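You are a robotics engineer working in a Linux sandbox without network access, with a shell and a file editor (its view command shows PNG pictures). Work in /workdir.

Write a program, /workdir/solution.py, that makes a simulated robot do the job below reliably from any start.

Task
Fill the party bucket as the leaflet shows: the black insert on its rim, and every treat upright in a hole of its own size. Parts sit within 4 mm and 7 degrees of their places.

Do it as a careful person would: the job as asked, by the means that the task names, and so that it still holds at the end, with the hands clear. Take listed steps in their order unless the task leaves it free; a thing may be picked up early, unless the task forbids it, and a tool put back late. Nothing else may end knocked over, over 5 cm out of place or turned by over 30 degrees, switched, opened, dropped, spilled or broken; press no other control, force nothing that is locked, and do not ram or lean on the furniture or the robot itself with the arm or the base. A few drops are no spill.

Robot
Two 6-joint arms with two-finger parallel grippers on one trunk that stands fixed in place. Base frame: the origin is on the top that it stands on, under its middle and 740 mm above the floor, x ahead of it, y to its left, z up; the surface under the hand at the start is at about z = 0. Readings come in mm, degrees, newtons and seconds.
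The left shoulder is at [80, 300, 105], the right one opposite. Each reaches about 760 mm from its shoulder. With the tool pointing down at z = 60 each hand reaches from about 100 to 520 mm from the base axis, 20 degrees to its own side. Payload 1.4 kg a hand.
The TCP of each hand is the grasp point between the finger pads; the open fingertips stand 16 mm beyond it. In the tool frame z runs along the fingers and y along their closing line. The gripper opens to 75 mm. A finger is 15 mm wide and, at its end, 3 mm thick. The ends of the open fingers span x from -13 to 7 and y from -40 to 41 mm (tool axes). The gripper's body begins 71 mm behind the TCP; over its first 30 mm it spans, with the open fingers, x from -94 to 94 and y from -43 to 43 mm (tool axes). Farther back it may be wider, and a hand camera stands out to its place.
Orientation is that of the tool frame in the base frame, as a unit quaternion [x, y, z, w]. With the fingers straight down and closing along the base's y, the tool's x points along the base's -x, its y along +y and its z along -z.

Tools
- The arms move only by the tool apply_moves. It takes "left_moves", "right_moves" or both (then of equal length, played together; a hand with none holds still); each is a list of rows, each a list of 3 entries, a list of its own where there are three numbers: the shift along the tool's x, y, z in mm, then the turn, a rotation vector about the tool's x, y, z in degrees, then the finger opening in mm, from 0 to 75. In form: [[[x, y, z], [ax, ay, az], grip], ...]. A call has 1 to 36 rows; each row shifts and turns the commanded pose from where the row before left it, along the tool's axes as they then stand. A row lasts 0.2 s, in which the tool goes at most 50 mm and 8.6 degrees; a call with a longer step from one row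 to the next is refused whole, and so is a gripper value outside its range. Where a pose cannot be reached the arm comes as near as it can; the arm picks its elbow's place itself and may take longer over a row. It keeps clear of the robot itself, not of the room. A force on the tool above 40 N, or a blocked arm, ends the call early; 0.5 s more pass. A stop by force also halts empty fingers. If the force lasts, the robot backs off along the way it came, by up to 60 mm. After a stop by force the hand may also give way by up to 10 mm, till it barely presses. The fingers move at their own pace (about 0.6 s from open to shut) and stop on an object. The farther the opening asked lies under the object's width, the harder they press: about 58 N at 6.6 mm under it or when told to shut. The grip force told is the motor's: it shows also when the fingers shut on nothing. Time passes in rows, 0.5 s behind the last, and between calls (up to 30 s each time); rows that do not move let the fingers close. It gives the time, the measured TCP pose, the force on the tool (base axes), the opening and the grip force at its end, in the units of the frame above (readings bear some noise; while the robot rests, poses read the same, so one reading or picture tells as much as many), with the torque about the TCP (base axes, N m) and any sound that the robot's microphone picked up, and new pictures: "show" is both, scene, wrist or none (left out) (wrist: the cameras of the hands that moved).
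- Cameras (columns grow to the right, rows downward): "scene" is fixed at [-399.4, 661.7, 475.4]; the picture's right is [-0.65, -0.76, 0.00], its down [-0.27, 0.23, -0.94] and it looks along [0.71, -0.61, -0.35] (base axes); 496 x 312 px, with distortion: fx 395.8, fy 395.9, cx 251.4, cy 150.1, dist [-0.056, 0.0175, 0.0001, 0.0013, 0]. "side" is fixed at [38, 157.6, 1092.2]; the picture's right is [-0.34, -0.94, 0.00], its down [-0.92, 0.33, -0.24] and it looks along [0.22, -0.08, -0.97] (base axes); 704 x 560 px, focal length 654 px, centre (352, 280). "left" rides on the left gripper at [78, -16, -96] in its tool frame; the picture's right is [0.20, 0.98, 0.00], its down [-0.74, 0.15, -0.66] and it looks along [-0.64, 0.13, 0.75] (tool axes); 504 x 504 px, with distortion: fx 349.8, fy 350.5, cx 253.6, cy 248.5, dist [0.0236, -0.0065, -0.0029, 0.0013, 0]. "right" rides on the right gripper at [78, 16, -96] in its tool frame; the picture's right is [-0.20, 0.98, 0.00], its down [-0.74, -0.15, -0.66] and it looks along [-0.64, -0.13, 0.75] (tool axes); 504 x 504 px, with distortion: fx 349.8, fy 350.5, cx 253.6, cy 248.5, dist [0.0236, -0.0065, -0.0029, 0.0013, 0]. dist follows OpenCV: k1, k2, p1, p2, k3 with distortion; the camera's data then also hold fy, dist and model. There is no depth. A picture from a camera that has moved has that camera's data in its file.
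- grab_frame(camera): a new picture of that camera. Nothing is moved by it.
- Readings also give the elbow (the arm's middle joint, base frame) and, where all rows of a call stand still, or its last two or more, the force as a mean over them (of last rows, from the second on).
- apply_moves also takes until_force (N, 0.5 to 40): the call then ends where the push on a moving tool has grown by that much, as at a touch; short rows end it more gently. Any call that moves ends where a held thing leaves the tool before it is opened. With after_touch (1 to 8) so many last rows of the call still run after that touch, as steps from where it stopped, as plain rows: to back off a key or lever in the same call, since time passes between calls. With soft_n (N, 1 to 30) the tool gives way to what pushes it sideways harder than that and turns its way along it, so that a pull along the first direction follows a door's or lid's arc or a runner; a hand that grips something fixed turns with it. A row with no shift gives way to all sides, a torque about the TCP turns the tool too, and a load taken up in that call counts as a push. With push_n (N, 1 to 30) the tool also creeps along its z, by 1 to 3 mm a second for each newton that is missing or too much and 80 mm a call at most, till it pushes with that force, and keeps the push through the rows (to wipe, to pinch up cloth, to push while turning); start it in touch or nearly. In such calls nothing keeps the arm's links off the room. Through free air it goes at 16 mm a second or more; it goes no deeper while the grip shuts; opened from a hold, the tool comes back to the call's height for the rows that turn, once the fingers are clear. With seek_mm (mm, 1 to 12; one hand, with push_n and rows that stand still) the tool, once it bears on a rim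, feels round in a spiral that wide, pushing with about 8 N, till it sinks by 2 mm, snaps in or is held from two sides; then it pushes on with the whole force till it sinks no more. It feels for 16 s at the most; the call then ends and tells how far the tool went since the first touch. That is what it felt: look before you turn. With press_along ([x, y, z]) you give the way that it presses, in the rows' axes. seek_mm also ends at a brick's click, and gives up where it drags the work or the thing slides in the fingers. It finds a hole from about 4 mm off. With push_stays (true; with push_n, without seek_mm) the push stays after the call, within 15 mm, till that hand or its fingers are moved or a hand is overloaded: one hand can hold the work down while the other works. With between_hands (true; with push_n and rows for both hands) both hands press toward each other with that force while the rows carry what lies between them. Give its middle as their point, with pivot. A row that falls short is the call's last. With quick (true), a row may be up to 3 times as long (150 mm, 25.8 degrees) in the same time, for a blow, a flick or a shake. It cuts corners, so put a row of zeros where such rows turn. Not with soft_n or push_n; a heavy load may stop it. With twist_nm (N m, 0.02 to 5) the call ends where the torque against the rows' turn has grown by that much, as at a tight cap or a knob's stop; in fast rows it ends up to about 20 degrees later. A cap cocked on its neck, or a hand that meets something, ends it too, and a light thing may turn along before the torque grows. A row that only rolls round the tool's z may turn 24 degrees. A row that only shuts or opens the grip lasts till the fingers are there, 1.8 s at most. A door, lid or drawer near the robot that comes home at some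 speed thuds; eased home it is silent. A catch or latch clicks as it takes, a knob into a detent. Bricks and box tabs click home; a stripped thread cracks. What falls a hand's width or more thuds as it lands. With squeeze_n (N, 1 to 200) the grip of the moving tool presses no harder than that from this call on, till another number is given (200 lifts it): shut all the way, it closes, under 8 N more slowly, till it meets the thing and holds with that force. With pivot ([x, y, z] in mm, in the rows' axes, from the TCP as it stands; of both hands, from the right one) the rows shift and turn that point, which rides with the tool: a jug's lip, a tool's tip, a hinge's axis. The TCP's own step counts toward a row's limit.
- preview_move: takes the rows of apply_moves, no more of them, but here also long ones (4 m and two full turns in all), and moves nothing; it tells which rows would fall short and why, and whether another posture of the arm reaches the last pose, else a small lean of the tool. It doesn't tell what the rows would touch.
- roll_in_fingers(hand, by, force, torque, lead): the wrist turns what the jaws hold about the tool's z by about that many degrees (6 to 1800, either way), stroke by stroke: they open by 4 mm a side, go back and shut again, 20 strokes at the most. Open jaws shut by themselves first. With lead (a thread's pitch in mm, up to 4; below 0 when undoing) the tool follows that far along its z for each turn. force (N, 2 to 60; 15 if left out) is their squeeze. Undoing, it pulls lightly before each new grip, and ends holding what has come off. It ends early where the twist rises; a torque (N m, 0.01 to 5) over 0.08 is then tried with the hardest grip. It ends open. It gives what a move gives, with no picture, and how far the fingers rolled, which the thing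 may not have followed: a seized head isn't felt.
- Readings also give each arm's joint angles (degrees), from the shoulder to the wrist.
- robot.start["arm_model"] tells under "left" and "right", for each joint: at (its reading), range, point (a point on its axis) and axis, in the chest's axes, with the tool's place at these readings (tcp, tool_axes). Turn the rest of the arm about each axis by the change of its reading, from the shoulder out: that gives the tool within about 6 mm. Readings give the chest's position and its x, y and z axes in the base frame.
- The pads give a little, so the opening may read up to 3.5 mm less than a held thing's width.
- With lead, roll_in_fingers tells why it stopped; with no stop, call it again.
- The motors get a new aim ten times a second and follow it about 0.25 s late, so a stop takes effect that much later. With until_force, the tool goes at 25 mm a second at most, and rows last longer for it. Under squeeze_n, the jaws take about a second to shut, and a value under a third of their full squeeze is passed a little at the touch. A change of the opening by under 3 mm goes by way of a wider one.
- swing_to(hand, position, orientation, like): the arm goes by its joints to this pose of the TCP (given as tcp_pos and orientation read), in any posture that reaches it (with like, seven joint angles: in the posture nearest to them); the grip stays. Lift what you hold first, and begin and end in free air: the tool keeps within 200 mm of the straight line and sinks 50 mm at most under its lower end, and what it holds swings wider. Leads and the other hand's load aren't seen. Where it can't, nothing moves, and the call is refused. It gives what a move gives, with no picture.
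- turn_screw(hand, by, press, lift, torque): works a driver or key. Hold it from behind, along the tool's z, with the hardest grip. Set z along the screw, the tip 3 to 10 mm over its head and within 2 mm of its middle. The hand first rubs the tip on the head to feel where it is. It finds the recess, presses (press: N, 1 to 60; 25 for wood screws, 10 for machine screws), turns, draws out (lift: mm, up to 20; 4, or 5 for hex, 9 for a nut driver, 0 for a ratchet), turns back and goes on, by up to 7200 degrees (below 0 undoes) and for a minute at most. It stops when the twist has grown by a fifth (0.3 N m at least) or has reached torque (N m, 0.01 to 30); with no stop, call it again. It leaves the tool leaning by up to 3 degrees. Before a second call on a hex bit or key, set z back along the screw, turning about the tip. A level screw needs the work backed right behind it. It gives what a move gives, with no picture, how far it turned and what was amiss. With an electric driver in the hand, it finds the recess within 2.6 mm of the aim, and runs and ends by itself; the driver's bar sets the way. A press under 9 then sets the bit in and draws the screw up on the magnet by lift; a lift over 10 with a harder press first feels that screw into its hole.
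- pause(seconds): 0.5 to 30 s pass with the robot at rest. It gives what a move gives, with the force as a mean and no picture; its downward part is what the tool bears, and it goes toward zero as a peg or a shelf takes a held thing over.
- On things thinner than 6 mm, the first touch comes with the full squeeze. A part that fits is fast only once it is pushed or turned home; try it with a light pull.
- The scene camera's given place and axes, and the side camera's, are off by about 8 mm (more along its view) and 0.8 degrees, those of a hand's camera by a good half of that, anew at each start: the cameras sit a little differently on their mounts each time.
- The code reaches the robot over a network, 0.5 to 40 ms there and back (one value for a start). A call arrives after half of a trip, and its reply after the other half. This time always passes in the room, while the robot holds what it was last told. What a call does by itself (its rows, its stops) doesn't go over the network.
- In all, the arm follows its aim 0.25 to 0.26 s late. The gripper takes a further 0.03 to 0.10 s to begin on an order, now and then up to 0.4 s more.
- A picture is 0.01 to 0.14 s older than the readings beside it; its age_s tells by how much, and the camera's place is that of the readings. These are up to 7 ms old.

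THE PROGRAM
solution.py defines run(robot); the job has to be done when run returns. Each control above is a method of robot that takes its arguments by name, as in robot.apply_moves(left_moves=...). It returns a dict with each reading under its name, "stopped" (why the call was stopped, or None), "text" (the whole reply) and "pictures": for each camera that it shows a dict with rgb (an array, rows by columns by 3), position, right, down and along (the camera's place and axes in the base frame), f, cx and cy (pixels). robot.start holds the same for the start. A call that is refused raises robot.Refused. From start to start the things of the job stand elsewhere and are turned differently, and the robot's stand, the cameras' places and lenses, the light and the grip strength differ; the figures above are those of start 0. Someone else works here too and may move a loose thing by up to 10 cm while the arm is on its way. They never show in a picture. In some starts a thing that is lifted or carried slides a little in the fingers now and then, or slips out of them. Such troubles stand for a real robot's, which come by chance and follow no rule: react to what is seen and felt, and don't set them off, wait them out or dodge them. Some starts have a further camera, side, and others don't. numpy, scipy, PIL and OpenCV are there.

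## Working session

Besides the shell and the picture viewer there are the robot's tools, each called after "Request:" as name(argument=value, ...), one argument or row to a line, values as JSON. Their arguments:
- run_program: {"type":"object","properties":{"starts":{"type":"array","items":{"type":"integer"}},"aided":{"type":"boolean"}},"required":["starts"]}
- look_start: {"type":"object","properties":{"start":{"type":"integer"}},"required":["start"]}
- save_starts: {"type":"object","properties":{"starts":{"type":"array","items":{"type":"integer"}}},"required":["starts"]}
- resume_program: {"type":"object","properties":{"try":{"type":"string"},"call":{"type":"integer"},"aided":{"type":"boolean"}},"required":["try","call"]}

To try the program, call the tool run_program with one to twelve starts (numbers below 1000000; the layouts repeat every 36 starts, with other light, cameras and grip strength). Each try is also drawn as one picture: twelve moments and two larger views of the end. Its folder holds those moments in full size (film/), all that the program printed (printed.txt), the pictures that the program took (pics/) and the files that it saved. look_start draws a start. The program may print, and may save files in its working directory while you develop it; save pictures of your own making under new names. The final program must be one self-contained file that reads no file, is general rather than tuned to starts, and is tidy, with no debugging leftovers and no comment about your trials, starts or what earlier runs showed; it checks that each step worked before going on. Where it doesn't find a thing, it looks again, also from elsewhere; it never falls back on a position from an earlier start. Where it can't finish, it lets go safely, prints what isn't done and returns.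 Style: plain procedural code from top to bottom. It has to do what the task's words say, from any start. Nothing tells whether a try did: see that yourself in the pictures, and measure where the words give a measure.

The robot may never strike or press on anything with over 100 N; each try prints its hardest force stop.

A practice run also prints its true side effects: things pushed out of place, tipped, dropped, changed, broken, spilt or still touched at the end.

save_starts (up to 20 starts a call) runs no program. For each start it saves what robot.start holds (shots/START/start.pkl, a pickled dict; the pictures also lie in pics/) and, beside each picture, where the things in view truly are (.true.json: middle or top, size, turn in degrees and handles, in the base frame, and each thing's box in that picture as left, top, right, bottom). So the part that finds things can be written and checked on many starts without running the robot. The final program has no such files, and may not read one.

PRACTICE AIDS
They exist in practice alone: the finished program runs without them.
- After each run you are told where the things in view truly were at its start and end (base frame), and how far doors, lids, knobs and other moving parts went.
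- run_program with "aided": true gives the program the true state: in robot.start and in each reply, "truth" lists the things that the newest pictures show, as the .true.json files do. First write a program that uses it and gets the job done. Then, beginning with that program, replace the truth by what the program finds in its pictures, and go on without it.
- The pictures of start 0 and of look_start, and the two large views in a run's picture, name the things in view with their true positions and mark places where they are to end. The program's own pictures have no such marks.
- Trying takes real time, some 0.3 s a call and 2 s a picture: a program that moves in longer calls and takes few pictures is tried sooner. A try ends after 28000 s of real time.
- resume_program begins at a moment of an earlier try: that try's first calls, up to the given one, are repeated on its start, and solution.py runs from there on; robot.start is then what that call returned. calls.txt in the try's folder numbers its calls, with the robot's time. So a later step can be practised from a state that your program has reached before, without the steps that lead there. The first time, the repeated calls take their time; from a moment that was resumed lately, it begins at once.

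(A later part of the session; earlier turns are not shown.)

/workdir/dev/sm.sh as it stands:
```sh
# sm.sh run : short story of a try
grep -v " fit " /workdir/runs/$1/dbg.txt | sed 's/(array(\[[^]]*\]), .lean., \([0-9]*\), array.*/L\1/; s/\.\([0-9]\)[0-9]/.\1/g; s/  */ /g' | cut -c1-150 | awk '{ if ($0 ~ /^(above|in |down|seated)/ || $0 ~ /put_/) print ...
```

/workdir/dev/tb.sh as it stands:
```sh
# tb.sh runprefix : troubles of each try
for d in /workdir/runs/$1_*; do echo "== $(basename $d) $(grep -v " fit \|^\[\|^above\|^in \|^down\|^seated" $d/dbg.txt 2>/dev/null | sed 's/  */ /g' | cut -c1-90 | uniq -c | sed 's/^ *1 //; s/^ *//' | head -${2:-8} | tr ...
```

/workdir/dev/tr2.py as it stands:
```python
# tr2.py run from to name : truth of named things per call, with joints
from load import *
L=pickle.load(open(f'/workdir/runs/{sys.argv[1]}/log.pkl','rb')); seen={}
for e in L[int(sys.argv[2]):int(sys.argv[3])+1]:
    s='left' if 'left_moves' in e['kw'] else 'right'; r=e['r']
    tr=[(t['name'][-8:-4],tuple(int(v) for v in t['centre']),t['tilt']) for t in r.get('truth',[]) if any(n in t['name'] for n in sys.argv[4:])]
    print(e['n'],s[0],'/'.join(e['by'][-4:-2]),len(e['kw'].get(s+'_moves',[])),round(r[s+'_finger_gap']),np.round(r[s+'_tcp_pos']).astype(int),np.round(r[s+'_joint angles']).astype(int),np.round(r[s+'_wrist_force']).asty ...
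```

Request:
run_program(
  starts=[144,145,146,147,148,149,150,151,153,154],
  aided=true,
)

```text
start 144: the program ran to its end; ended at 946 s after 533 calls; force stops 0; side effects: none; picture: runs/024_start144/film.png
truly, at the start (base frame, mm): party bucket middle [310.0, 128.0, 72.0], turned 179.0 degrees; treat insert middle [261.0, 354.0, 25.0], turned -80.0 degrees; sweet tube middle [325.0, -22.0, 45.0], turned 46.0 degrees; sweet tube middle [313.0, -79.0, 45.0], turned 83.0 degrees; sweet tube middle [302.0, -136.0, 45.0], turned 120.0 degrees; sweet tube middle [290.0, -192.0, 45.0], turned 157.0 degrees; bubble tube middle [262.0, -9.0, 43.0], turned -102.0 degrees; bubble tube middle [251.0, -66.0, 43.0], turned -65.0 degrees; bubble tube middle [239.0, -123.0, 43.0], turned -28.0 degrees; bubble tube middle [227.0, -180.0, 43.0], turned 9.0 degrees; pumpkin lollipop middle [387.0, -36.0, 54.0], turned -166.0 degrees; pumpkin lollipop middle [377.0, -93.0, 54.0], turned -129.0 degrees; pumpkin lollipop middle [366.0, -149.0, 54.0], turned -92.0 degrees; pumpkin lollipop middle [355.0, -205.0, 54.0], turned -55.0 degrees; ball of twine middle [271.0, -342.0, 36.0], turned -78.0 degrees; treat block middle [307.0, -107.0, 13.0], turned -102.0 degrees
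truly, at the end (base frame, mm): party bucket middle [302.0, 128.0, 72.0], turned 176.0 degrees; treat insert middle [301.0, 128.0, 144.0], turned -132.0 degrees; sweet tube middle [346.0, 88.0, 163.0], turned 16.0 degrees; sweet tube middle [341.0, 173.0, 163.0], turned 136.0 degrees; sweet tube middle [257.0, 168.0, 163.0], turned 135.0 degrees; sweet tube middle [262.0, 83.0, 163.0], turned 155.0 degrees; bubble tube middle [305.0, 66.0, 161.0], turned -79.0 degrees; bubble tube middle [298.0, 190.0, 161.0], turned -80.0 degrees; bubble tube middle [363.0, 132.0, 161.0], turned 49.0 degrees; bubble tube middle [240.0, 125.0, 161.0], turned 85.0 degrees; pumpkin lollipop middle [330.0, 128.0, 173.0], turned -172.0 degrees; pumpkin lollipop middle [271.0, 127.0, 173.0], turned -114.0 degrees; pumpkin lollipop middle [302.0, 101.0, 173.0], turned -61.0 degrees; pumpkin lollipop middle [300.0, 159.0, 173.0], turned 59.0 degrees; ball of twine middle [271.0, -342.0, 36.0], turned -78.0 degrees; treat block middle [307.0, -107.0, 13.0], turned -102.0 degrees

start 145: the program ran to its end; ended at 2004 s after 793 calls; force stops 0; side effects: none; picture: runs/024_start145/film.png
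truly, at the start (base frame, mm): party bucket middle [335.0, 130.0, 72.0], turned -167.0 degrees; treat insert middle [272.0, 408.0, 25.0], turned -67.0 degrees; sweet tube middle [281.0, -39.0, 45.0], turned 76.0 degrees; sweet tube middle [299.0, -94.0, 45.0], turned 113.0 degrees; sweet tube middle [316.0, -149.0, 45.0], turned 150.0 degrees; sweet tube middle [334.0, -204.0, 45.0], turned -173.0 degrees; bubble tube middle [220.0, -58.0, 43.0], turned -72.0 degrees; bubble tube middle [238.0, -113.0, 43.0], turned -35.0 degrees; bubble tube middle [255.0, -169.0, 43.0], turned 2.0 degrees; bubble tube middle [273.0, -224.0, 43.0], turned 39.0 degrees; pumpkin lollipop middle [342.0, -21.0, 54.0], turned -136.0 degrees; pumpkin lollipop middle [361.0, -76.0, 54.0], turned -99.0 degrees; pumpkin lollipop middle [379.0, -130.0, 54.0], turned -62.0 degrees; pumpkin lollipop middle [397.0, -184.0, 54.0], turned -25.0 degrees; ball of twine middle [246.0, -352.0, 36.0], turned -73.0 degrees; treat block middle [308.0, -121.0, 13.0], turned -72.0 degrees
truly, at the end (base frame, mm): party bucket middle [334.0, 130.0, 72.0], turned -167.0 degrees; treat insert middle [333.0, 131.0, 144.0], turned -117.0 degrees; sweet tube middle [387.0, 103.0, 163.0], turned 103.0 degrees; sweet tube middle [280.0, 159.0, 163.0], turned 135.0 degrees; sweet tube middle [361.0, 184.0, 163.0], turned 149.0 degrees; sweet tube middle [271.0, 21.0, 40.0], turned -137.0 degrees; bubble tube middle [353.0, 72.0, 161.0], turned -80.0 degrees; bubble tube middle [392.0, 149.0, 161.0], turned 32.0 degrees; bubble tube middle [274.0, 112.0, 161.0], turned 69.0 degrees; bubble tube middle [315.0, 190.0, 161.0], turned 39.0 degrees; pumpkin lollipop middle [362.0, 141.0, 173.0], turned -152.0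 degrees; pumpkin lollipop middle [342.0, 103.0, 173.0], turned -85.0 degrees; pumpkin lollipop middle [323.0, 157.0, 173.0], turned -41.0 degrees; pumpkin lollipop middle [306.0, 124.0, 173.0], turned 11.0 degrees; ball of twine middle [246.0, -352.0, 36.0], turned -73.0 degrees; treat block middle [308.0, -121.0, 13.0], turned -72.0 degrees

start 146: the program ran to its end; ended at 912 s after 538 calls; force stops 0; side effects: none; picture: runs/024_start146/film.png
truly, at the start (base frame, mm): party bucket middle [318.0, 125.0, 72.0], turned -180.0 degrees; treat insert middle [336.0, 354.0, 25.0], turned -72.0 degrees; sweet tube middle [355.0, -19.0, 45.0], turned 53.0 degrees; sweet tube middle [350.0, -77.0, 45.0], turned 90.0 degrees; sweet tube middle [345.0, -135.0, 45.0], turned 127.0 degrees; sweet tube middle [340.0, -192.0, 45.0], turned 164.0 degrees; bubble tube middle [291.0, -14.0, 43.0], turned -95.0 degrees; bubble tube middle [286.0, -71.0, 43.0], turned -58.0 degrees; bubble tube middle [281.0, -129.0, 43.0], turned -21.0 degrees; bubble tube middle [276.0, -187.0, 43.0], turned 16.0 degrees; pumpkin lollipop middle [418.0, -26.0, 54.0], turned -159.0 degrees; pumpkin lollipop middle [414.0, -84.0, 54.0], turned -122.0 degrees; pumpkin lollipop middle [410.0, -141.0, 54.0], turned -85.0 degrees; pumpkin lollipop middle [405.0, -198.0, 54.0], turned -48.0 degrees; ball of twine middle [255.0, -286.0, 36.0], turned -85.0 degrees; leaflet middle [593.0, 396.0, 133.0], turned -98.0 degrees
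truly, at the end (base frame, mm): party bucket middle [320.0, 122.0, 72.0], turned 180.0 degrees; treat insert middle [319.0, 122.0, 144.0], turned -105.0 degrees; sweet tube middle [499.0, -19.0, 12.0], turned 42.0 degrees; sweet tube middle [335.0, 180.0, 163.0], turned 95.0 degrees; sweet tube middle [261.0, 138.0, 163.0], turned 169.0 degrees; sweet tube middle [304.0, 65.0, 163.0], turned -151.0 degrees; bubble tube middle [266.0, 91.0, 161.0], turned -98.0 degrees; bubble tube middle [350.0, 69.0, 161.0], turned -67.0 degrees; bubble tube middle [373.0, 153.0, 161.0], turned -31.0 degrees; bubble tube middle [288.0, 176.0, 161.0], turned 12.0 degrees; pumpkin lollipop middle [332.0, 98.0, 173.0], turned -151.0 degrees; pumpkin lollipop middle [304.0, 146.0, 173.0], turned -94.0 degrees; pumpkin lollipop middle [342.0, 137.0, 173.0], turned -59.0 degrees; pumpkin lollipop middle [293.0, 109.0, 173.0], turned -5.0 degrees; ball of twine middle [255.0, -286.0, 36.0], turned -85.0 degrees; treat block middle [347.0, -106.0, 13.0], turned -95.0 degrees

start 147: the program ran to its end; ended at 906 s after 526 calls; force stops 0; side effects: none; picture: runs/024_start147/film.png
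truly, at the start (base frame, mm): party bucket middle [302.0, 117.0, 72.0], turned 180.0 degrees; treat insert middle [300.0, 377.0, 25.0], turned -67.0 degrees; sweet tube middle [173.0, -26.0, 45.0], turned 69.0 degrees; sweet tube middle [185.0, -82.0, 45.0], turned 106.0 degrees; sweet tube middle [196.0, -139.0, 45.0], turned 143.0 degrees; sweet tube middle [207.0, -196.0, 45.0], turned -180.0 degrees; bubble tube middle [111.0, -38.0, 43.0], turned -79.0 degrees; bubble tube middle [122.0, -95.0, 43.0], turned -42.0 degrees; bubble tube middle [133.0, -152.0, 43.0], turned -5.0 degrees; bubble tube middle [145.0, -209.0, 43.0], turned 32.0 degrees; pumpkin lollipop middle [236.0, -15.0, 54.0], turned -143.0 degrees; pumpkin lollipop middle [249.0, -71.0, 54.0], turned -106.0 degrees; pumpkin lollipop middle [261.0, -127.0, 54.0], turned -69.0 degrees; pumpkin lollipop middle [272.0, -183.0, 54.0], turned -32.0 degrees; leaflet middle [567.0, 267.0, 133.0], turned -95.0 degrees; ball of twine middle [237.0, -339.0, 36.0], turned -67.0 degrees
truly, at the end (base frame, mm): party bucket middle [301.0, 117.0, 72.0], turned 180.0 degrees; treat insert middle [300.0, 117.0, 144.0], turned -123.0 degrees; sweet tube middle [268.0, 67.0, 163.0], turned 78.0 degrees; sweet tube middle [332.0, 167.0, 163.0], turned 174.0 degrees; sweet tube middle [351.0, 85.0, 163.0], turned 174.0 degrees; sweet tube middle [249.0, 150.0, 163.0], turned -150.0 degrees; bubble tube middle [240.0, 104.0, 161.0], turned 162.0 degrees; bubble tube middle [361.0, 130.0, 161.0], turned 48.0 degrees; bubble tube middle [313.0, 57.0, 161.0], turned -4.0 degrees; bubble tube middle [287.0, 178.0, 161.0], turned 39.0 degrees; pumpkin lollipop middle [306.0, 89.0, 173.0], turned -149.0 degrees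; pumpkin lollipop middle [292.0, 144.0, 173.0], turned -83.0 degrees; pumpkin lollipop middle [329.0, 122.0, 173.0], turned -52.0 degrees; pumpkin lollipop middle [272.0, 113.0, 173.0], turned -38.0 degrees; ball of twine middle [237.0, -339.0, 36.0], turned -67.0 degrees; leaflet middle [567.0, 267.0, 133.0], turned -95.0 degrees

start 148: the program ran to its end; ended at 815 s after 495 calls; force stops 0; side effects: none; picture: runs/024_start148/film.png
truly, at the start (base frame, mm): party bucket middle [295.0, 125.0, 72.0], turned 180.0 degrees; treat insert middle [334.0, 338.0, 25.0], turned -77.0 degrees; sweet tube middle [355.0, -17.0, 45.0], turned 65.0 degrees; sweet tube middle [362.0, -75.0, 45.0], turned 102.0 degrees; sweet tube middle [368.0, -132.0, 45.0], turned 139.0 degrees; sweet tube middle [375.0, -190.0, 45.0], turned 176.0 degrees; bubble tube middle [291.0, -25.0, 43.0], turned -83.0 degrees; bubble tube middle [298.0, -82.0, 43.0], turned -46.0 degrees; bubble tube middle [305.0, -140.0, 43.0], turned -9.0 degrees; bubble tube middle [312.0, -197.0, 43.0], turned 28.0 degrees; pumpkin lollipop middle [418.0, -11.0, 54.0], turned -147.0 degrees; pumpkin lollipop middle [426.0, -69.0, 54.0], turned -110.0 degrees; pumpkin lollipop middle [434.0, -125.0, 54.0], turned -73.0 degrees; pumpkin lollipop middle [441.0, -182.0, 54.0], turned -36.0 degrees; ball of twine middle [321.0, -343.0, 36.0], turned -101.0 degrees; leaflet middle [572.0, 276.0, 133.0], turned -90.0 degrees
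truly, at the end (base frame, mm): party bucket middle [294.0, 123.0, 72.0], turned 180.0 degrees; treat insert middle [294.0, 122.0, 144.0], turned -117.0 degrees; sweet tube middle [240.0, 149.0, 163.0], turned 69.0 degrees; sweet tube middle [348.0, 96.0, 163.0], turned 113.0 degrees; sweet tube middle [320.0, 176.0, 163.0], turned 127.0 degrees; sweet tube middle [267.0, 68.0, 163.0], turned -165.0 degrees; bubble tube middle [313.0, 64.0, 161.0], turned -131.0 degrees; bubble tube middle [274.0, 181.0, 161.0], turned -49.0 degrees; bubble tube middle [353.0, 142.0, 161.0], turned 69.0 degrees; bubble tube middle [235.0, 102.0, 161.0], turned 25.0 degrees; pumpkin lollipop middle [323.0, 130.0, 173.0], turned -165.0 degrees; pumpkin lollipop middle [287.0, 150.0, 173.0], turned -123.0 degrees; pumpkin lollipop middle [301.0, 94.0, 173.0], turned -54.0 degrees; pumpkin lollipop middle [267.0, 115.0, 173.0], turned 20.0 degrees; ball of twine middle [321.0, -343.0, 36.0], turned -101.0 degrees; treat block middle [365.0, -103.0, 13.0], turned -83.0 degrees

start 149: the program ran to its end; ended at 793 s after 471 calls; force stops 0; side effects: none; picture: runs/024_start149/film.png
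truly, at the start (base frame, mm): party bucket middle [271.0, 119.0, 72.0], turned -163.0 degrees; treat insert middle [334.0, 400.0, 25.0], turned -90.0 degrees; sweet tube middle [191.0, -39.0, 45.0], turned 51.0 degrees; sweet tube middle [184.0, -96.0, 45.0], turned 88.0 degrees; sweet tube middle [177.0, -154.0, 45.0], turned 125.0 degrees; sweet tube middle [170.0, -211.0, 45.0], turned 162.0 degrees; bubble tube middle [128.0, -31.0, 43.0], turned -97.0 degrees; bubble tube middle [121.0, -88.0, 43.0], turned -60.0 degrees; bubble tube middle [113.0, -146.0, 43.0], turned -23.0 degrees; bubble tube middle [106.0, -203.0, 43.0], turned 14.0 degrees; pumpkin lollipop middle [254.0, -48.0, 54.0], turned -161.0 degrees; pumpkin lollipop middle [248.0, -106.0, 54.0], turned -124.0 degrees; pumpkin lollipop middle [242.0, -163.0, 54.0], turned -87.0 degrees; pumpkin lollipop middle [235.0, -219.0, 54.0], turned -50.0 degrees; ball of twine middle [285.0, -359.0, 36.0], turned -106.0 degrees; leaflet middle [612.0, 366.0, 133.0], turned -87.0 degrees
truly, at the end (base frame, mm): party bucket middle [271.0, 120.0, 72.0], turned -163.0 degrees; treat insert middle [270.0, 121.0, 144.0], turned -151.0 degrees; sweet tube middle [473.0, 82.0, 12.0], turned 66.0 degrees; sweet tube middle [218.0, 92.0, 163.0], turned 117.0 degrees; sweet tube middle [322.0, 151.0, 163.0], turned -160.0 degrees; sweet tube middle [240.0, 174.0, 163.0], turned -170.0 degrees; bubble tube middle [253.0, 61.0, 161.0], turned -165.0 degrees; bubble tube middle [329.0, 105.0, 161.0], turned 6.0 degrees; bubble tube middle [210.0, 138.0, 161.0], turned 37.0 degrees; bubble tube middle [287.0, 181.0, 161.0], turned 52.0 degrees; pumpkin lollipop middle [244.0, 129.0, 173.0], turned -140.0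 degrees; pumpkin lollipop middle [278.0, 147.0, 173.0], turned -57.0 degrees; pumpkin lollipop middle [299.0, 112.0, 173.0], turned -81.0 degrees; pumpkin lollipop middle [263.0, 92.0, 173.0], turned -21.0 degrees; ball of twine middle [285.0, -359.0, 36.0], turned -106.0 degrees; treat block middle [180.0, -125.0, 13.0], turned -97.0 degrees

start 150: the program ran to its end; ended at 897 s after 523 calls; force stops 0; side effects: none; picture: runs/024_start150/film.png
truly, at the start (base frame, mm): party bucket middle [300.0, 139.0, 72.0], turned 177.0 degrees; treat insert middle [307.0, 392.0, 25.0], turned -86.0 degrees; sweet tube middle [345.0, -46.0, 45.0], turned 52.0 degrees; sweet tube middle [339.0, -104.0, 45.0], turned 89.0 degrees; sweet tube middle [333.0, -162.0, 45.0], turned 126.0 degrees; sweet tube middle [327.0, -219.0, 45.0], turned 163.0 degrees; bubble tube middle [282.0, -39.0, 43.0], turned -96.0 degrees; bubble tube middle [275.0, -97.0, 43.0], turned -59.0 degrees; bubble tube middle [269.0, -155.0, 43.0], turned -22.0 degrees; bubble tube middle [263.0, -212.0, 43.0], turned 15.0 degrees; pumpkin lollipop middle [408.0, -55.0, 54.0], turned -160.0 degrees; pumpkin lollipop middle [403.0, -112.0, 54.0], turned -123.0 degrees; pumpkin lollipop middle [398.0, -169.0, 54.0], turned -86.0 degrees; pumpkin lollipop middle [392.0, -226.0, 54.0], turned -49.0 degrees; leaflet middle [549.0, 266.0, 133.0], turned -93.0 degrees; ball of twine middle [264.0, -330.0, 36.0], turned -117.0 degrees
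truly, at the end (base frame, mm): party bucket middle [297.0, 143.0, 72.0], turned -179.0 degrees; treat insert middle [296.0, 143.0, 144.0], turned -136.0 degrees; sweet tube middle [339.0, 185.0, 163.0], turned 72.0 degrees; sweet tube middle [338.0, 100.0, 163.0], turned 102.0 degrees; sweet tube middle [254.0, 187.0, 163.0], turned 139.0 degrees; sweet tube middle [253.0, 101.0, 163.0], turned -147.0 degrees; bubble tube middle [295.0, 81.0, 161.0], turned -60.0 degrees; bubble tube middle [358.0, 142.0, 161.0], turned -1.0 degrees; bubble tube middle [297.0, 205.0, 161.0], turned 29.0 degrees; bubble tube middle [234.0, 144.0, 161.0], turned 80.0 degrees; pumpkin lollipop middle [265.0, 144.0, 173.0], turned -133.0 degrees; pumpkin lollipop middle [295.0, 171.0, 173.0], turned -99.0 degrees; pumpkin lollipop middle [298.0, 113.0, 173.0], turned -50.0 degrees; pumpkin lollipop middle [326.0, 141.0, 173.0], turned -14.0 degrees; ball of twine middle [264.0, -330.0, 36.0], turned -117.0 degrees; leaflet middle [549.0, 266.0, 133.0], turned -93.0 degrees

start 151: the program ran to its end; ended at 928 s after 547 calls; force stops 0; side effects: none; picture: runs/024_start151/film.png
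truly, at the start (base frame, mm): party bucket middle [263.0, 122.0, 72.0], turned -180.0 degrees; treat insert middle [249.0, 364.0, 25.0], turned -63.0 degrees; sweet tube middle [279.0, -39.0, 45.0], turned 77.0 degrees; sweet tube middle [298.0, -94.0, 45.0], turned 114.0 degrees; sweet tube middle [317.0, -149.0, 45.0], turned 151.0 degrees; sweet tube middle [336.0, -204.0, 45.0], turned -172.0 degrees; bubble tube middle [218.0, -61.0, 43.0], turned -71.0 degrees; bubble tube middle [237.0, -115.0, 43.0], turned -34.0 degrees; bubble tube middle [257.0, -170.0, 43.0], turned 3.0 degrees; bubble tube middle [276.0, -225.0, 43.0], turned 40.0 degrees; pumpkin lollipop middle [339.0, -20.0, 54.0], turned -135.0 degrees; pumpkin lollipop middle [360.0, -74.0, 54.0], turned -98.0 degrees; pumpkin lollipop middle [379.0, -128.0, 54.0], turned -61.0 degrees; pumpkin lollipop middle [398.0, -181.0, 54.0], turned -24.0 degrees; ball of twine middle [317.0, -328.0, 36.0], turned -62.0 degrees; treat block middle [307.0, -122.0, 13.0], turned -71.0 degrees
truly, at the end (base frame, mm): party bucket middle [260.0, 125.0, 72.0], turned -178.0 degrees; treat insert middle [259.0, 126.0, 144.0], turned -131.0 degrees; sweet tube middle [305.0, 86.0, 163.0], turned 84.0 degrees; sweet tube middle [215.0, 165.0, 163.0], turned 120.0 degrees; sweet tube middle [299.0, 171.0, 163.0], turned 34.0 degrees; sweet tube middle [219.0, 80.0, 163.0], turned -126.0 degrees; bubble tube middle [256.0, 187.0, 161.0], turned -80.0 degrees; bubble tube middle [321.0, 130.0, 161.0], turned 33.0 degrees; bubble tube middle [198.0, 122.0, 161.0], turned -21.0 degrees; bubble tube middle [263.0, 63.0, 161.0], turned 69.0 degrees; pumpkin lollipop middle [261.0, 95.0, 173.0], turned -151.0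 degrees; pumpkin lollipop middle [290.0, 127.0, 173.0], turned -90.0 degrees; pumpkin lollipop middle [258.0, 153.0, 173.0], turned -55.0 degrees; pumpkin lollipop middle [232.0, 123.0, 173.0], turned 19.0 degrees; ball of twine middle [317.0, -328.0, 36.0], turned -62.0 degrees; treat block middle [307.0, -122.0, 13.0], turned -71.0 degrees

start 153: the program ran to its end; ended at 1286 s after 430 calls; force stops 0; side effects: party lolly is still touched; picture: runs/024_start153/film.png
truly, at the start (base frame, mm): party bucket middle [330.0, 144.0, 72.0], turned -175.0 degrees; treat insert middle [320.0, 381.0, 25.0], turned -61.0 degrees; sweet tube middle [253.0, -24.0, 45.0], turned 41.0 degrees; sweet tube middle [236.0, -80.0, 45.0], turned 78.0 degrees; sweet tube middle [219.0, -135.0, 45.0], turned 115.0 degrees; sweet tube middle [202.0, -191.0, 45.0], turned 152.0 degrees; bubble tube middle [191.0, -6.0, 43.0], turned -107.0 degrees; bubble tube middle [175.0, -61.0, 43.0], turned -70.0 degrees; bubble tube middle [158.0, -117.0, 43.0], turned -33.0 degrees; bubble tube middle [141.0, -172.0, 43.0], turned 4.0 degrees; pumpkin lollipop middle [313.0, -44.0, 54.0], turned -171.0 degrees; pumpkin lollipop middle [298.0, -100.0, 54.0], turned -134.0 degrees; pumpkin lollipop middle [282.0, -155.0, 54.0], turned -97.0 degrees; pumpkin lollipop middle [266.0, -209.0, 54.0], turned -60.0 degrees; ball of twine middle [273.0, -299.0, 36.0], turned -87.0 degrees; leaflet middle [575.0, 335.0, 133.0], turned -85.0 degrees
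truly, at the end (base frame, mm): party bucket middle [248.0, 89.0, 77.0], turned -131.0 degrees; treat insert middle [169.0, 234.0, 76.0], turned 120.0 degrees; sweet tube middle [253.0, -25.0, 45.0], turned 41.0 degrees; sweet tube middle [236.0, -80.0, 45.0], turned 78.0 degrees; sweet tube middle [213.0, -107.0, 38.0], turned 20.0 degrees; sweet tube middle [92.0, 149.0, 12.0], turned -144.0 degrees; bubble tube middle [191.0, -6.0, 43.0], turned -107.0 degrees; bubble tube middle [175.0, -62.0, 43.0], turned -70.0 degrees; bubble tube middle [158.0, -117.0, 43.0], turned -33.0 degrees; bubble tube middle [141.0, -173.0, 43.0], turned 4.0 degrees; pumpkin lollipop middle [143.0, 260.0, 54.0], turned 84.0 degrees; pumpkin lollipop middle [135.0, 279.0, 9.0], turned 167.0 degrees; pumpkin lollipop middle [138.0, 202.0, 36.0], turned 176.0 degrees; pumpkin lollipop middle [129.0, 232.0, 87.0], turned 47.0 degrees; ball of twine middle [273.0, -299.0, 36.0], turned -87.0 degrees; leaflet middle [575.0, 335.0, 133.0], turned -85.0 degrees

start 154: the program ran to its end; ended at 938 s after 560 calls; force stops 0; side effects: none; picture: runs/024_start154/film.png
truly, at the start (base frame, mm): party bucket middle [241.0, 76.0, 72.0], turned 149.0 degrees; treat insert middle [258.0, 378.0, 25.0], turned -78.0 degrees; sweet tube middle [263.0, -43.0, 45.0], turned 64.0 degrees; sweet tube middle [269.0, -101.0, 45.0], turned 101.0 degrees; sweet tube middle [274.0, -159.0, 45.0], turned 138.0 degrees; sweet tube middle [280.0, -217.0, 45.0], turned 175.0 degrees; bubble tube middle [199.0, -50.0, 43.0], turned -84.0 degrees; bubble tube middle [205.0, -107.0, 43.0], turned -47.0 degrees; bubble tube middle [210.0, -165.0, 43.0], turned -10.0 degrees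; bubble tube middle [216.0, -223.0, 43.0], turned 27.0 degrees; pumpkin lollipop middle [327.0, -39.0, 54.0], turned -148.0 degrees; pumpkin lollipop middle [333.0, -97.0, 54.0], turned -111.0 degrees; pumpkin lollipop middle [340.0, -153.0, 54.0], turned -75.0 degrees; pumpkin lollipop middle [345.0, -210.0, 54.0], turned -38.0 degrees; leaflet middle [547.0, 233.0, 133.0], turned -98.0 degrees; ball of twine middle [232.0, -313.0, 36.0], turned -87.0 degrees
truly, at the end (base frame, mm): party bucket middle [243.0, 74.0, 72.0], turned 150.0 degrees; treat insert middle [244.0, 73.0, 144.0], turned -171.0 degrees; sweet tube middle [254.0, 14.0, 163.0], turned 30.0 degrees; sweet tube middle [303.0, 84.0, 163.0], turned 105.0 degrees; sweet tube middle [185.0, 64.0, 163.0], turned 142.0 degrees; sweet tube middle [233.0, 133.0, 163.0], turned -168.0 degrees; bubble tube middle [208.0, 23.0, 161.0], turned -134.0 degrees; bubble tube middle [294.0, 37.0, 161.0], turned -6.0 degrees; bubble tube middle [193.0, 110.0, 161.0], turned 29.0 degrees; bubble tube middle [280.0, 124.0, 161.0], turned -6.0 degrees; pumpkin lollipop middle [220.0, 92.0, 173.0], turned -123.0 degrees; pumpkin lollipop middle [260.0, 99.0, 173.0], turned -93.0 degrees; pumpkin lollipop middle [268.0, 55.0, 173.0], turned -33.0 degrees; pumpkin lollipop middle [225.0, 49.0, 173.0], turned 11.0 degrees; ball of twine middle [232.0, -313.0, 36.0], turned -87.0 degrees; leaflet middle [547.0, 233.0, 133.0], turned -98.0 degrees
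```

```bash
cd /workdir/dev; sh tb.sh 024 14; sh sm.sh 024_start153 | cut -c1-330 | head -40
```

```text
== 024_start144 DROP 93 lollipop|Trouble: the lollipop has left the fingers.|REFIT 248 sweet tube [-9.48 -4.86 -5.14] [1.05 6.01 0.36] 43 0.58|REFIT 342 sweet tube [ 8.55 -2.81 -6.47] [-0.72 -4.23 0.23] 122 0.55|REFIT 347 sweet tube [-7.28 1.7 7.92] [0.16 1.67 0.64] 119 0.73|The insert is on the rim and every treat stands in its hole.|calls 533 t 946.0 real 1426 cpu 270|
== 024_start145 REFIT 207 sweet tube [ 0.71 0.21 -0.42] [-0.2 0.42 1.46] 85 0.78|DROP 295 sweet tube|Trouble: the sweet tube has left the fingers.|3 Trouble: a sweet tube can't be found.|REFIT 564 bubble tube [-1.1 -0.1 1.28] [-0.24 -2.38 0.09] 95 0.92|3 Trouble: a sweet tube can't be found.|Not in place: 1 x sweet tube.|calls 793 t 2004.1 real 2409 cpu 726|
== 024_start146 Trouble: the insert didn't enter the bucket.|REFIT 286 sweet tube [18.22 -3.84 3.08] [ -2.32 -12.49 -0.05] 100 0.65|Trouble: the goal is out of the right hand's reach.|REFIT 289 sweet tube [-18.15 3.37 0.2 ] [ 2.43 13.14 1.08] 110 1.0|DROP 325 sweet tube|Trouble: the sweet tube has left the fingers.|3 Trouble: no way to bring each sweet tube into the insert.|REFIT 395 bubble tube [-1.03 -0.17 0.83] [ 0.06 -2.01 0.14] 105 0.87|REFIT 435 bubble tube [-2.24 0.39 1.3 ] [ 0.85 -1.87 -0.21] 47 0.64|REFIT 440 bubble tube [-1.65 0.01 1.88] [ 0.04 0.27 -0.46] 39 0.64|3 Trouble: no way to bring each sweet tube into the insert.|Not in place: 1 x sweet tube.|calls 538 t 912.4 real 1347 cpu 229|
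== 024_start147 DROP 51 lollipop|Trouble: the lollipop has left the fingers.|REFIT 201 lollipop [ 1.53 -4.21 -0.48] [-2.65 -0.03 -0.15] 54 0.8|Trouble: the lollipop didn't enter its hole.|The insert is on the rim and every treat stands in its hole.|calls 526 t 905.5 real 1348 cpu 218|
== 024_start148 REFIT 56 lollipop [ 0.06 -1.06 -0.12] [-0.96 0.04 0.33] 81 0.86|Trouble: the lollipop didn't enter its hole.|REFIT 186 lollipop [ 0.16 -0.01 -0.1 ] [ 0.17 0.31 -0. ] 90 0.79|REFIT 260 sweet tube [-0.93 -0.14 1.04] [-0.35 -0.81 1.27] 109 0.93|DROP 261 sweet tube|Trouble: the sweet tube has left the fingers.|REFIT 363 bubble tube [-1.12 0.01 1.24] [ 0.1 -1.47 -0.19] 94 0.9|The insert is on the rim and every treat stands in its hole.|calls 495 t 815.0 real 1191 cpu 188|
== 024_start149 DROP 195 sweet tube|Trouble: the sweet tube has left the fingers.|3 Trouble: no way to bring each sweet tube into the insert.|REFIT 228 sweet tube [-0.96 -0.07 0.79] [ 0.18 -0.41 -0.55] 81 0.88|REFIT 296 sweet tube [-1.08 -0.03 0.94] [ 0.01 -0.89 1.27] 107 0.77|REFIT 334 bubble tube [-1.81 -0.23 2. ] [ 0.03 -2.08 0.66] 84 0.88|3 Trouble: no way to bring each sweet tube into the insert.|Not in place: 1 x sweet tube.|calls 471 t 792.6 real 1156 cpu 180|
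== 024_start150 REFIT 99 lollipop [-1.24 -0.86 0.08] [-0.55 -0.36 0.04] 64 0.73|REFIT 106 lollipop [-2.6 2.59 0.21] [ 1.89 1.04 -0.12] 66 0.82|Trouble: the lollipop didn't enter its hole.|Trouble: the left hand fell short of its goal.|DROP 146 lollipop|Trouble: the lollipop has left the fingers.|REFIT 393 bubble tube [-1.96 -0.16 1.71] [ 0.33 -1.57 -0.09] 86 0.91|The insert is on the rim and every treat stands in its hole.|calls 523 t 896.6 real 1314 cpu 207|
== 024_start151 [20] STOP None ["ow 1: the arm would meet the robot's body; short by 5.0 mm and 0.0 degre|[21] STOP None ["ow 1: the arm would meet the robot's body; short by 5.0 mm and 0.0 degre|[22] STOP None ["ow 1: the arm would meet the robot's body; short by 5.0 mm and 0.0 degre|[23] STOP None ["ow 1: the arm would meet the robot's body; short by 5.0 mm and 0.0 degre|[24] STOP None ["ow 1: the arm would meet the robot's body; short by 6.0 mm and 0.0 degre|[25] STOP None ["ow 1: the arm would meet the robot's body; short by 6.0 mm and 0.0 degre|REFIT 67 lollipop [-2. -0.1 0.15] [ 0.5 0.6 -0.01] 73 0.81|REFIT 75 lollipop [-2.07 -0.08 0.45] [-0.07 0.49 -0.09] 73 0.81|REFIT 106 lollipop [-1.26 -0. 0.26] [ 0.08 -0.08 0.2 ] 78 0.85|REFIT 113 lollipop [-2.27 -0.26 0.34] [-0.34 0.82 0.33] 79 0.81|Trouble: the lollipop didn't enter its hole.|REFIT 156 lollipop [1.95 3.89 0.29] [ 2.49 -1.78 0.21] 84 0.81|REFIT 282 sweet tube [-1.32 -0.16 1.35] [ 0.06 -1.13 1.48] 105 0.9|DROP 312 sweet tube|
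== 024_start153 REFIT 93 lollipop [5.13 2.27 0.16] [ 1.42 -3.6 -0.95] 0 0.0|DROP 161 lollipop|Trouble: the lollipop has left the fingers.|3 Trouble: no way to bring each lollipop into the insert.|REFIT 274 sweet tube [-4.7 0.45 0.08] [0.6 3.4 0.7] 115 0.89|Trouble: the left hand fell short of its goal.|[294] STOP None ['oint 4 at its end (1 is at the shoulder); short by 13.0 mm and 0.0 degr|Trouble: the left hand fell short of its goal.|Trouble: the bucket isn't where it was.|12 Trouble: the bucket can't be found.|Not in place: 1 x lollipop, 3 x sweet tube, 4 x bubble tube.|calls 430 t 1285.7 real 2121 cpu 649|
== 024_start154 Trouble: the lollipop didn't enter its hole.|DROP 356 sweet tube|Trouble: the sweet tube has left the fingers.|REFIT 416 bubble tube [-1.52 -0.06 1.37] [-0.33 -1.9 0.82] 101 0.9|REFIT 455 bubble tube [-1.3 -0.21 1.59] [-0.54 -2.08 0.31] 36 0.72|The insert is on the rim and every treat stands in its hole.|calls 560 t 937.9 real 1356 cpu 214|

[2] t=3 search
[11] t=32 take left insert L25 | [24] t=49 put_insert left | above [ 0.2 -0.5 32.3] [ 0.3 0.3 -15.0] | above [ 0.2 0.5 28.5] [ -0.1 0.1 -15.0] | in [ 0.8 -0.2 16.2] [ 0.1 -0.2 -14.9] | down [ 0.0 -0.1 0.7] [ 0.3 -0.0 -15.0] | seated [ 0.0 0.4 0.3 0.0 0.0 -0.0]
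[41] t=73 take left lollipop2 L35 | [56] t=93 put_treat left insert 1 210.0 | above [ 0.2 -0.4 24.9] | in [-0.8 -0.1 11.7] | down [ 0.1 -0.3 8.8]
[75] t=128 take left lollipop3 L45 | [88] t=148 put_treat left insert 2 67.5
 REFIT 93 lollipop [5.1 2.2 0.1] [ 1.4 -3.6 -0.9] 0 0.0 | above [ 0.5 -0.4 25.5] | in [-0.3 0.2 12.4] | down [-0.0 -0.2 8.5]
[112] t=189 take left lollipop0 L30 | [126] t=210 put_treat left insert 3 30.0 | above [-0.4 -0.2 24.8] | in [ 0.7 1.1 12.7] | down [ 0.5 -0.1 9.1]
[145] t=249 take left lollipop1 L30 | [159] t=269 put_treat left insert 0 307.5
DROP 161 lollipop
Trouble: the lollipop has left the fingers.
[161] t=276 search_treat lollipop
Trouble: no way to bring each lollipop into the insert.
Trouble: no way to bring each lollipop into the insert.
Trouble: no way to bring each lollipop into the insert.
[208] t=407 take left sweet tube3 L35 | [221] t=430 put_treat left insert 2 135.0 | above [ 0.2 -0.2 24.4] | in [-0.6 -0.1 12.6] | down [ 1.1 -0.7 8.1]
[245] t=463 take left sweet tube2 L30 | [259] t=484 put_treat left insert 1 240.0
 REFIT 274 sweet tube [-4.7 0.4 0.0] [0.6 3.4 0.7] 115 0.8
Trouble: the left hand fell short of its goal.
 [294] STOP None ['oint 4 at its end (1 is at the shoulder); short by 13.0 mm and 0.0 degrees)']
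Trouble: the left hand fell short of its goal. | [295] t=531 put_treat left insert 0 30.0
Trouble: the bucket isn't where it was.
[304] t=569 search
Trouble: the bucket can't be found.
[314] t=641 search
Trouble: the bucket can't be found.
[325] t=692 search
Trouble: the bucket can't be found.
[333] t=741 search
Trouble: the bucket can't be found.
[344] t=825 search
Trouble: the bucket can't be found.
[354] t=876 search
Trouble: the bucket can't be found.
[363] t=934 search
Trouble: the bucket can't be found.
[372] t=992 search
Trouble: the bucket can't be found.
[382] t=1043 search
Trouble: the bucket can't be found.
[391] t=1095 search
```

View /workdir/runs/024_start153/film.png

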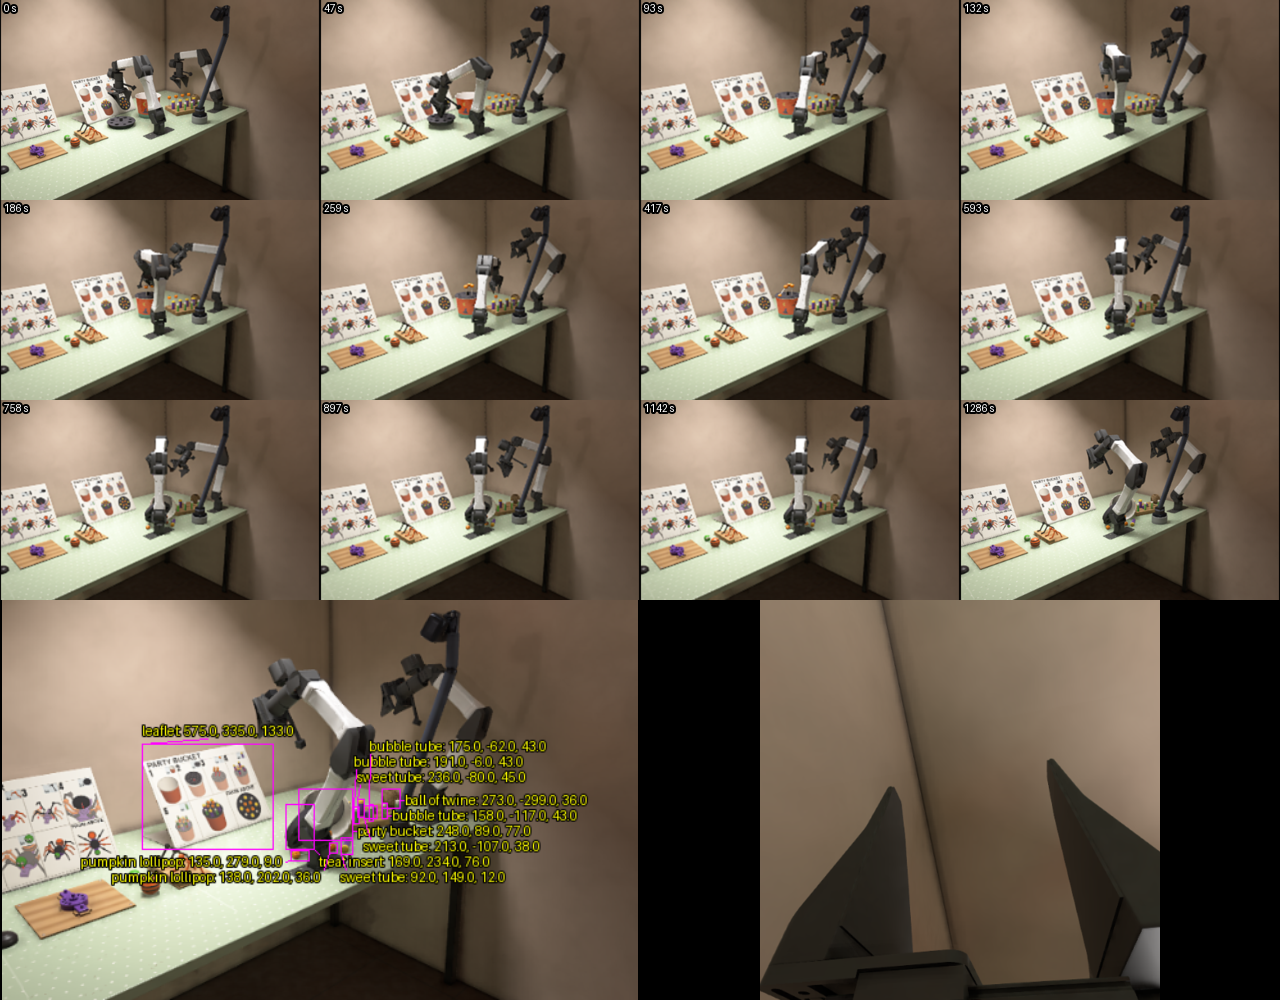

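```bash
cd /workdir/dev && export OMP_NUM_THREADS=1 OPENBLAS_NUM_THREADS=1 && python3 tr2.py 024_start153 259 300 bucket insert lollipop | cut -c1-330; sed -n '/^\[259\]/,/^\[304\]/p' ../runs/024_start153/dbg.txt | grep -v "fit blo\|fit  s" | cut -c1-140 | head -40
```

```text
259 l take/rise 5 23 [ 231 -121  166] [68 27  0 63 63 91 -2] [-1  2  0] [('y bu', (331, 144, 72), 0), ('t in', (331, 145, 144), 0), ('loll', (346, 118, 173), 2), ('loll', (352, 172, 171), 126), ('loll', (317, 171, 173), 2), ('loll', (307, 128, 173), 3)]
260 l put_treat/travel 12 23 [383 123 264] [ 25   5   0  72  70  74 -27] [ 3 -2  3] []
261 l put_treat/travel 5 23 [324 242 285] [  7 -10   0  78  82  73 -35] [-1  0 -3] []
262 l look/glance 1 23 [324 242 285] [  7 -10   0  78  82  73 -35] [ 0  0 -1] []
263 l put_treat/travel 3 23 [343 212 231] [ 14  -5   0  86  74  78 -29] [-1  1 -1] []
264 r go_to_view/travel 26 75 [315  70 277] [ 62  10   0  71  62  93 -95] [-2 -2 -2] []
265 r look/glance 1 75 [315  70 277] [ 62  10   0  71  62  93 -95] [0 1 1] []
266 l look/glance 1 23 [343 212 231] [ 14  -5   0  86  74  78 -29] [0 1 1] []
267 l put_treat/settle 2 23 [347 209 229] [ 15  -6   0  87  72  78 -29] [1 1 6] [('t in', (332, 145, 144), 0), ('loll', (353, 172, 170), 123)]
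268 l put_treat/settle 2 23 [347 208 228] [ 15  -6   0  88  71  78 -28] [0 1 8] [('loll', (354, 172, 169), 122)]
269 l put_treat/settle 2 23 [348 208 228] [ 15  -6   0  88  71  78 -29] [-2  2 11] [('loll', (354, 171, 168), 121)]
270 l put_treat/settle 2 23 [350 206 227] [ 15  -5   0  88  71  77 -29] [-2  1 13] [('loll', (355, 172, 168), 121)]
271 l put_treat/settle 2 23 [352 205 226] [ 15  -5   0  88  70  77 -28] [-2  1 15] [('loll', (356, 172, 168), 121)]
272 l put_treat/settle 2 23 [353 205 225] [ 15  -5   0  88  70  77 -29] [-1  0 14] [('loll', (356, 172, 167), 120)]
273 r look/glance 1 75 [315  70 277] [ 62  10   0  71  62  93 -95] [-1  0  0] [('loll', (356, 171, 166), 119)]
274 l look/glance 1 23 [354 204 225] [ 15  -5   0  89  69  77 -29] [-1  0 15] [('loll', (356, 171, 165), 117)]
275 l put_treat/settle 2 23 [352 207 222] [ 12  -9   0  94  64  73 -30] [-2  0 16] [('loll', (346, 118, 173), 3), ('loll', (357, 170, 164), 114), ('loll', (318, 171, 173), 2)]
276 l put_treat/settle 2 23 [352 207 220] [ 12 -10   0  95  64  72 -30] [ 0  0 15] [('t in', (332, 144, 144), 0), ('loll', (347, 118, 173), 3)]
277 l put_treat/settle 1 23 [351 207 220] [ 12 -10   0  95  64  72 -30] [ 1  0 17] [('loll', (357, 170, 164), 115)]
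278 l put_treat/settle 1 23 [351 206 219] [ 12 -10   0  95  64  72 -30] [ 1  0 19] [('loll', (356, 170, 164), 115)]
279 l put_treat/settle 1 23 [350 207 218] [ 12 -10   0  95  64  72 -30] [ 2  0 17] []
280 l put_treat/settle 1 23 [350 206 218] [ 12 -10   0  95  64  72 -30] [ 2  0 17] []
281 r look/glance 1 75 [315  70 277] [ 62  10   0  71  62  93 -95] [0 0 1] [('loll', (317, 171, 173), 3)]
282 l look/glance 1 23 [350 206 218] [ 12 -10   0  95  64  72 -30] [ 1  0 18] []
283 l put_treat/settle 2 23 [348 209 217] [ 12 -11   0  97  63  72 -30] [ 1  0 20] [('loll', (317, 172, 173), 3)]
284 l put_treat/settle 1 23 [347 209 217] [ 11 -11   0  97  63  71 -30] [ 1 -2 22] [('loll', (356, 170, 164), 116)]
285 l put_treat/settle 1 23 [347 208 216] [ 11 -11   0  97  63  71 -30] [ 3  1 26] []
286 l put_treat/settle 1 23 [346 208 216] [ 11 -11   0  97  63  71 -29] [ 1  1 27] []
287 l put_treat/settle 1 23 [346 208 216] [ 11 -11   0  98  63  71 -29] [ 0  0 32] []
288 l put_treat/settle 1 23 [346 208 215] [ 11 -11   0  98  63  71 -29] [-1  1 32] [('loll', (356, 171, 164), 116), ('loll', (318, 172, 173), 3)]
289 r look/glance 1 75 [315  70 277] [ 62  10   0  71  62  93 -95] [-1  0  0] [('loll', (357, 171, 164), 116)]
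290 l look/glance 1 23 [346 209 216] [ 11 -11   0  98  63  71 -29] [-1  1 32] []
291 l put_treat/settle 2 24 [352 204 213] [ 11 -11   0  98  61  70 -29] [-1 -1 32] [('loll', (308, 128, 173), 3)]
292 l put_treat/settle 2 24 [353 204 212] [ 11 -10   0  98  61  70 -30] [ 2 -2 34] [('t in', (332, 145, 144), 1), ('loll', (347, 119, 173), 2), ('loll', (318, 173, 173), 3), ('loll', (308, 129, 173), 3)]
293 l put_treat/settle 2 24 [280 242 136] [ 10  -3   0 105  76  76 -31] [-1  2 -2] [('y bu', (258, 115, 100), 45), ('t in', (239, 164, 150), 45), ('loll', (258, 178, 184), 47), ('loll', (220, 278, 121), 86), ('loll', (208, 191, 153), 49), ('loll', (218, 165, 185), 48)]
294 l step_back/rise 3 24 [228 256 135] [ 10  -2   0 108  87  78 -30] [ 0  0 -1] [('y bu', (248, 89, 77), 83), ('t in', (139, 159, 83), 112), ('loll', (120, 201, 90), 119), ('loll', (130, 280, 9), 82), ('loll', (125, 170, 43), 116), ('loll', (99, 168, 81), 108)]
295 r step_back/rise 3 75 [316  72 317] [ 62  16   0  53  73  93 -95] [2 3 2] [('t in', (165, 212, 77), 122), ('loll', (142, 244, 67), 125), ('loll', (135, 279, 9), 82), ('loll', (141, 187, 50), 125), ('loll', (124, 210, 87), 119)]
296 r rest/travel 26 75 [ 286 -294  372] [  4 -31   0  83  68  94   2] [ 0 -2 -2] [('t in', (166, 213, 77), 122), ('loll', (142, 244, 67), 126), ('loll', (141, 188, 50), 126)]
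297 l put_treat/travel 6 24 [239 273 226] [  7 -24   0  99  84  81 -28] [ 0 -2  0] []
298 l put_treat/travel 12 24 [361 122 334] [ 43   8   0  54  84 127  43] [-1  2 -4] []
299 l put_treat/travel 3 24 [356  88 280] [ 46  11   0  60  84 125  53] [-1  1 -1] []
300 l look/glance 1 24 [356  88 280] [ 46  11   0  60  84 125  53] [ 0  0 -1] []
[259] t=484 put_treat left insert 1 240.0
  [262] l fit ins134:0.97/0.81 swe112:0.96 s=2.0
  [265] r fit buc72:0.97 ins231:1.00/0.91 swe46:0.54 s=1.7
  [266] l fit ins163:0.96/0.82 swe112:0.88 s=2.4
  [273] r fit buc72:0.99 ins226:0.99/0.95 swe42:0.05 s=2.3
  [273] r fit buc72:0.99 ins226:0.98/0.94 s=2.1
  [273] r fit swe42:0.05 s=1.1
  [273] r fit swe43:0.07 s=0.3
  [274] l fit ins181:0.82/0.75 swe111:0.44 s=4.2
  REFIT 274 sweet tube [-4.7   0.45  0.08] [0.6 3.4 0.7] 115 0.89
  [281] r fit buc70:1.00 ins222:1.00/0.92 swe39:0.51 s=2.1
  [282] l fit ins208:0.13/0.14 lol34:0.32 lol92:0.23 lol75:0.28 swe36:0.33 swe114:0.85 s=4.0
  [282] l fit swe114:0.87 s=2.5
  [282] l fit ins198:0.91/0.77 s=5.6
  [289] r fit buc70:0.99 ins223:1.00/0.88 swe42:0.52 s=1.4
  [290] l fit ins197:0.77/0.77 swe114:0.93 s=3.3
Trouble: the left hand fell short of its goal.
  [294] STOP None ['oint 4 at its end (1 is at the shoulder); short by 13.0 mm and 0.0 degrees)']
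Trouble: the left hand fell short of its goal.
[295] t=531 put_treat left insert 0 30.0
  [300] l fit ins71:0.03/0.28 lol52:0.08 lol15:0.00 swe116:0.10 s=0.6
  [300] l fit ins92:0.08/0.20 lol56:0.04 lol22:0.14 lol39:0.00 s=3.8
  [300] l fit ins75:0.03/0.26 lol53:0.02 lol16:0.00 s=0.2
  [302] r fit buc73:0.03 ins214:0.01/0.06 lol40:0.00 lol25:0.16 lol39:0.08 swe43:0.07 swe47:0.02 s=1.3
  [302] r fit buc64:0.08 ins213:0.08/0.11 lol39:0.00 lol24:0.12 lol39:0.18 swe43:0.12 s=2.6
  [302] r fit buc74:0.04 ins210:0.02/0.09 lol40:0.00 lol25:0.16 lol40:0.17 swe43:0.02 s=0.7
  [302] r fit swe65:0.09 s=1.9
  [302] r fit swe47:0.02 s=0.0
Trouble: the bucket isn't where it was.
[304] t=569 search
```

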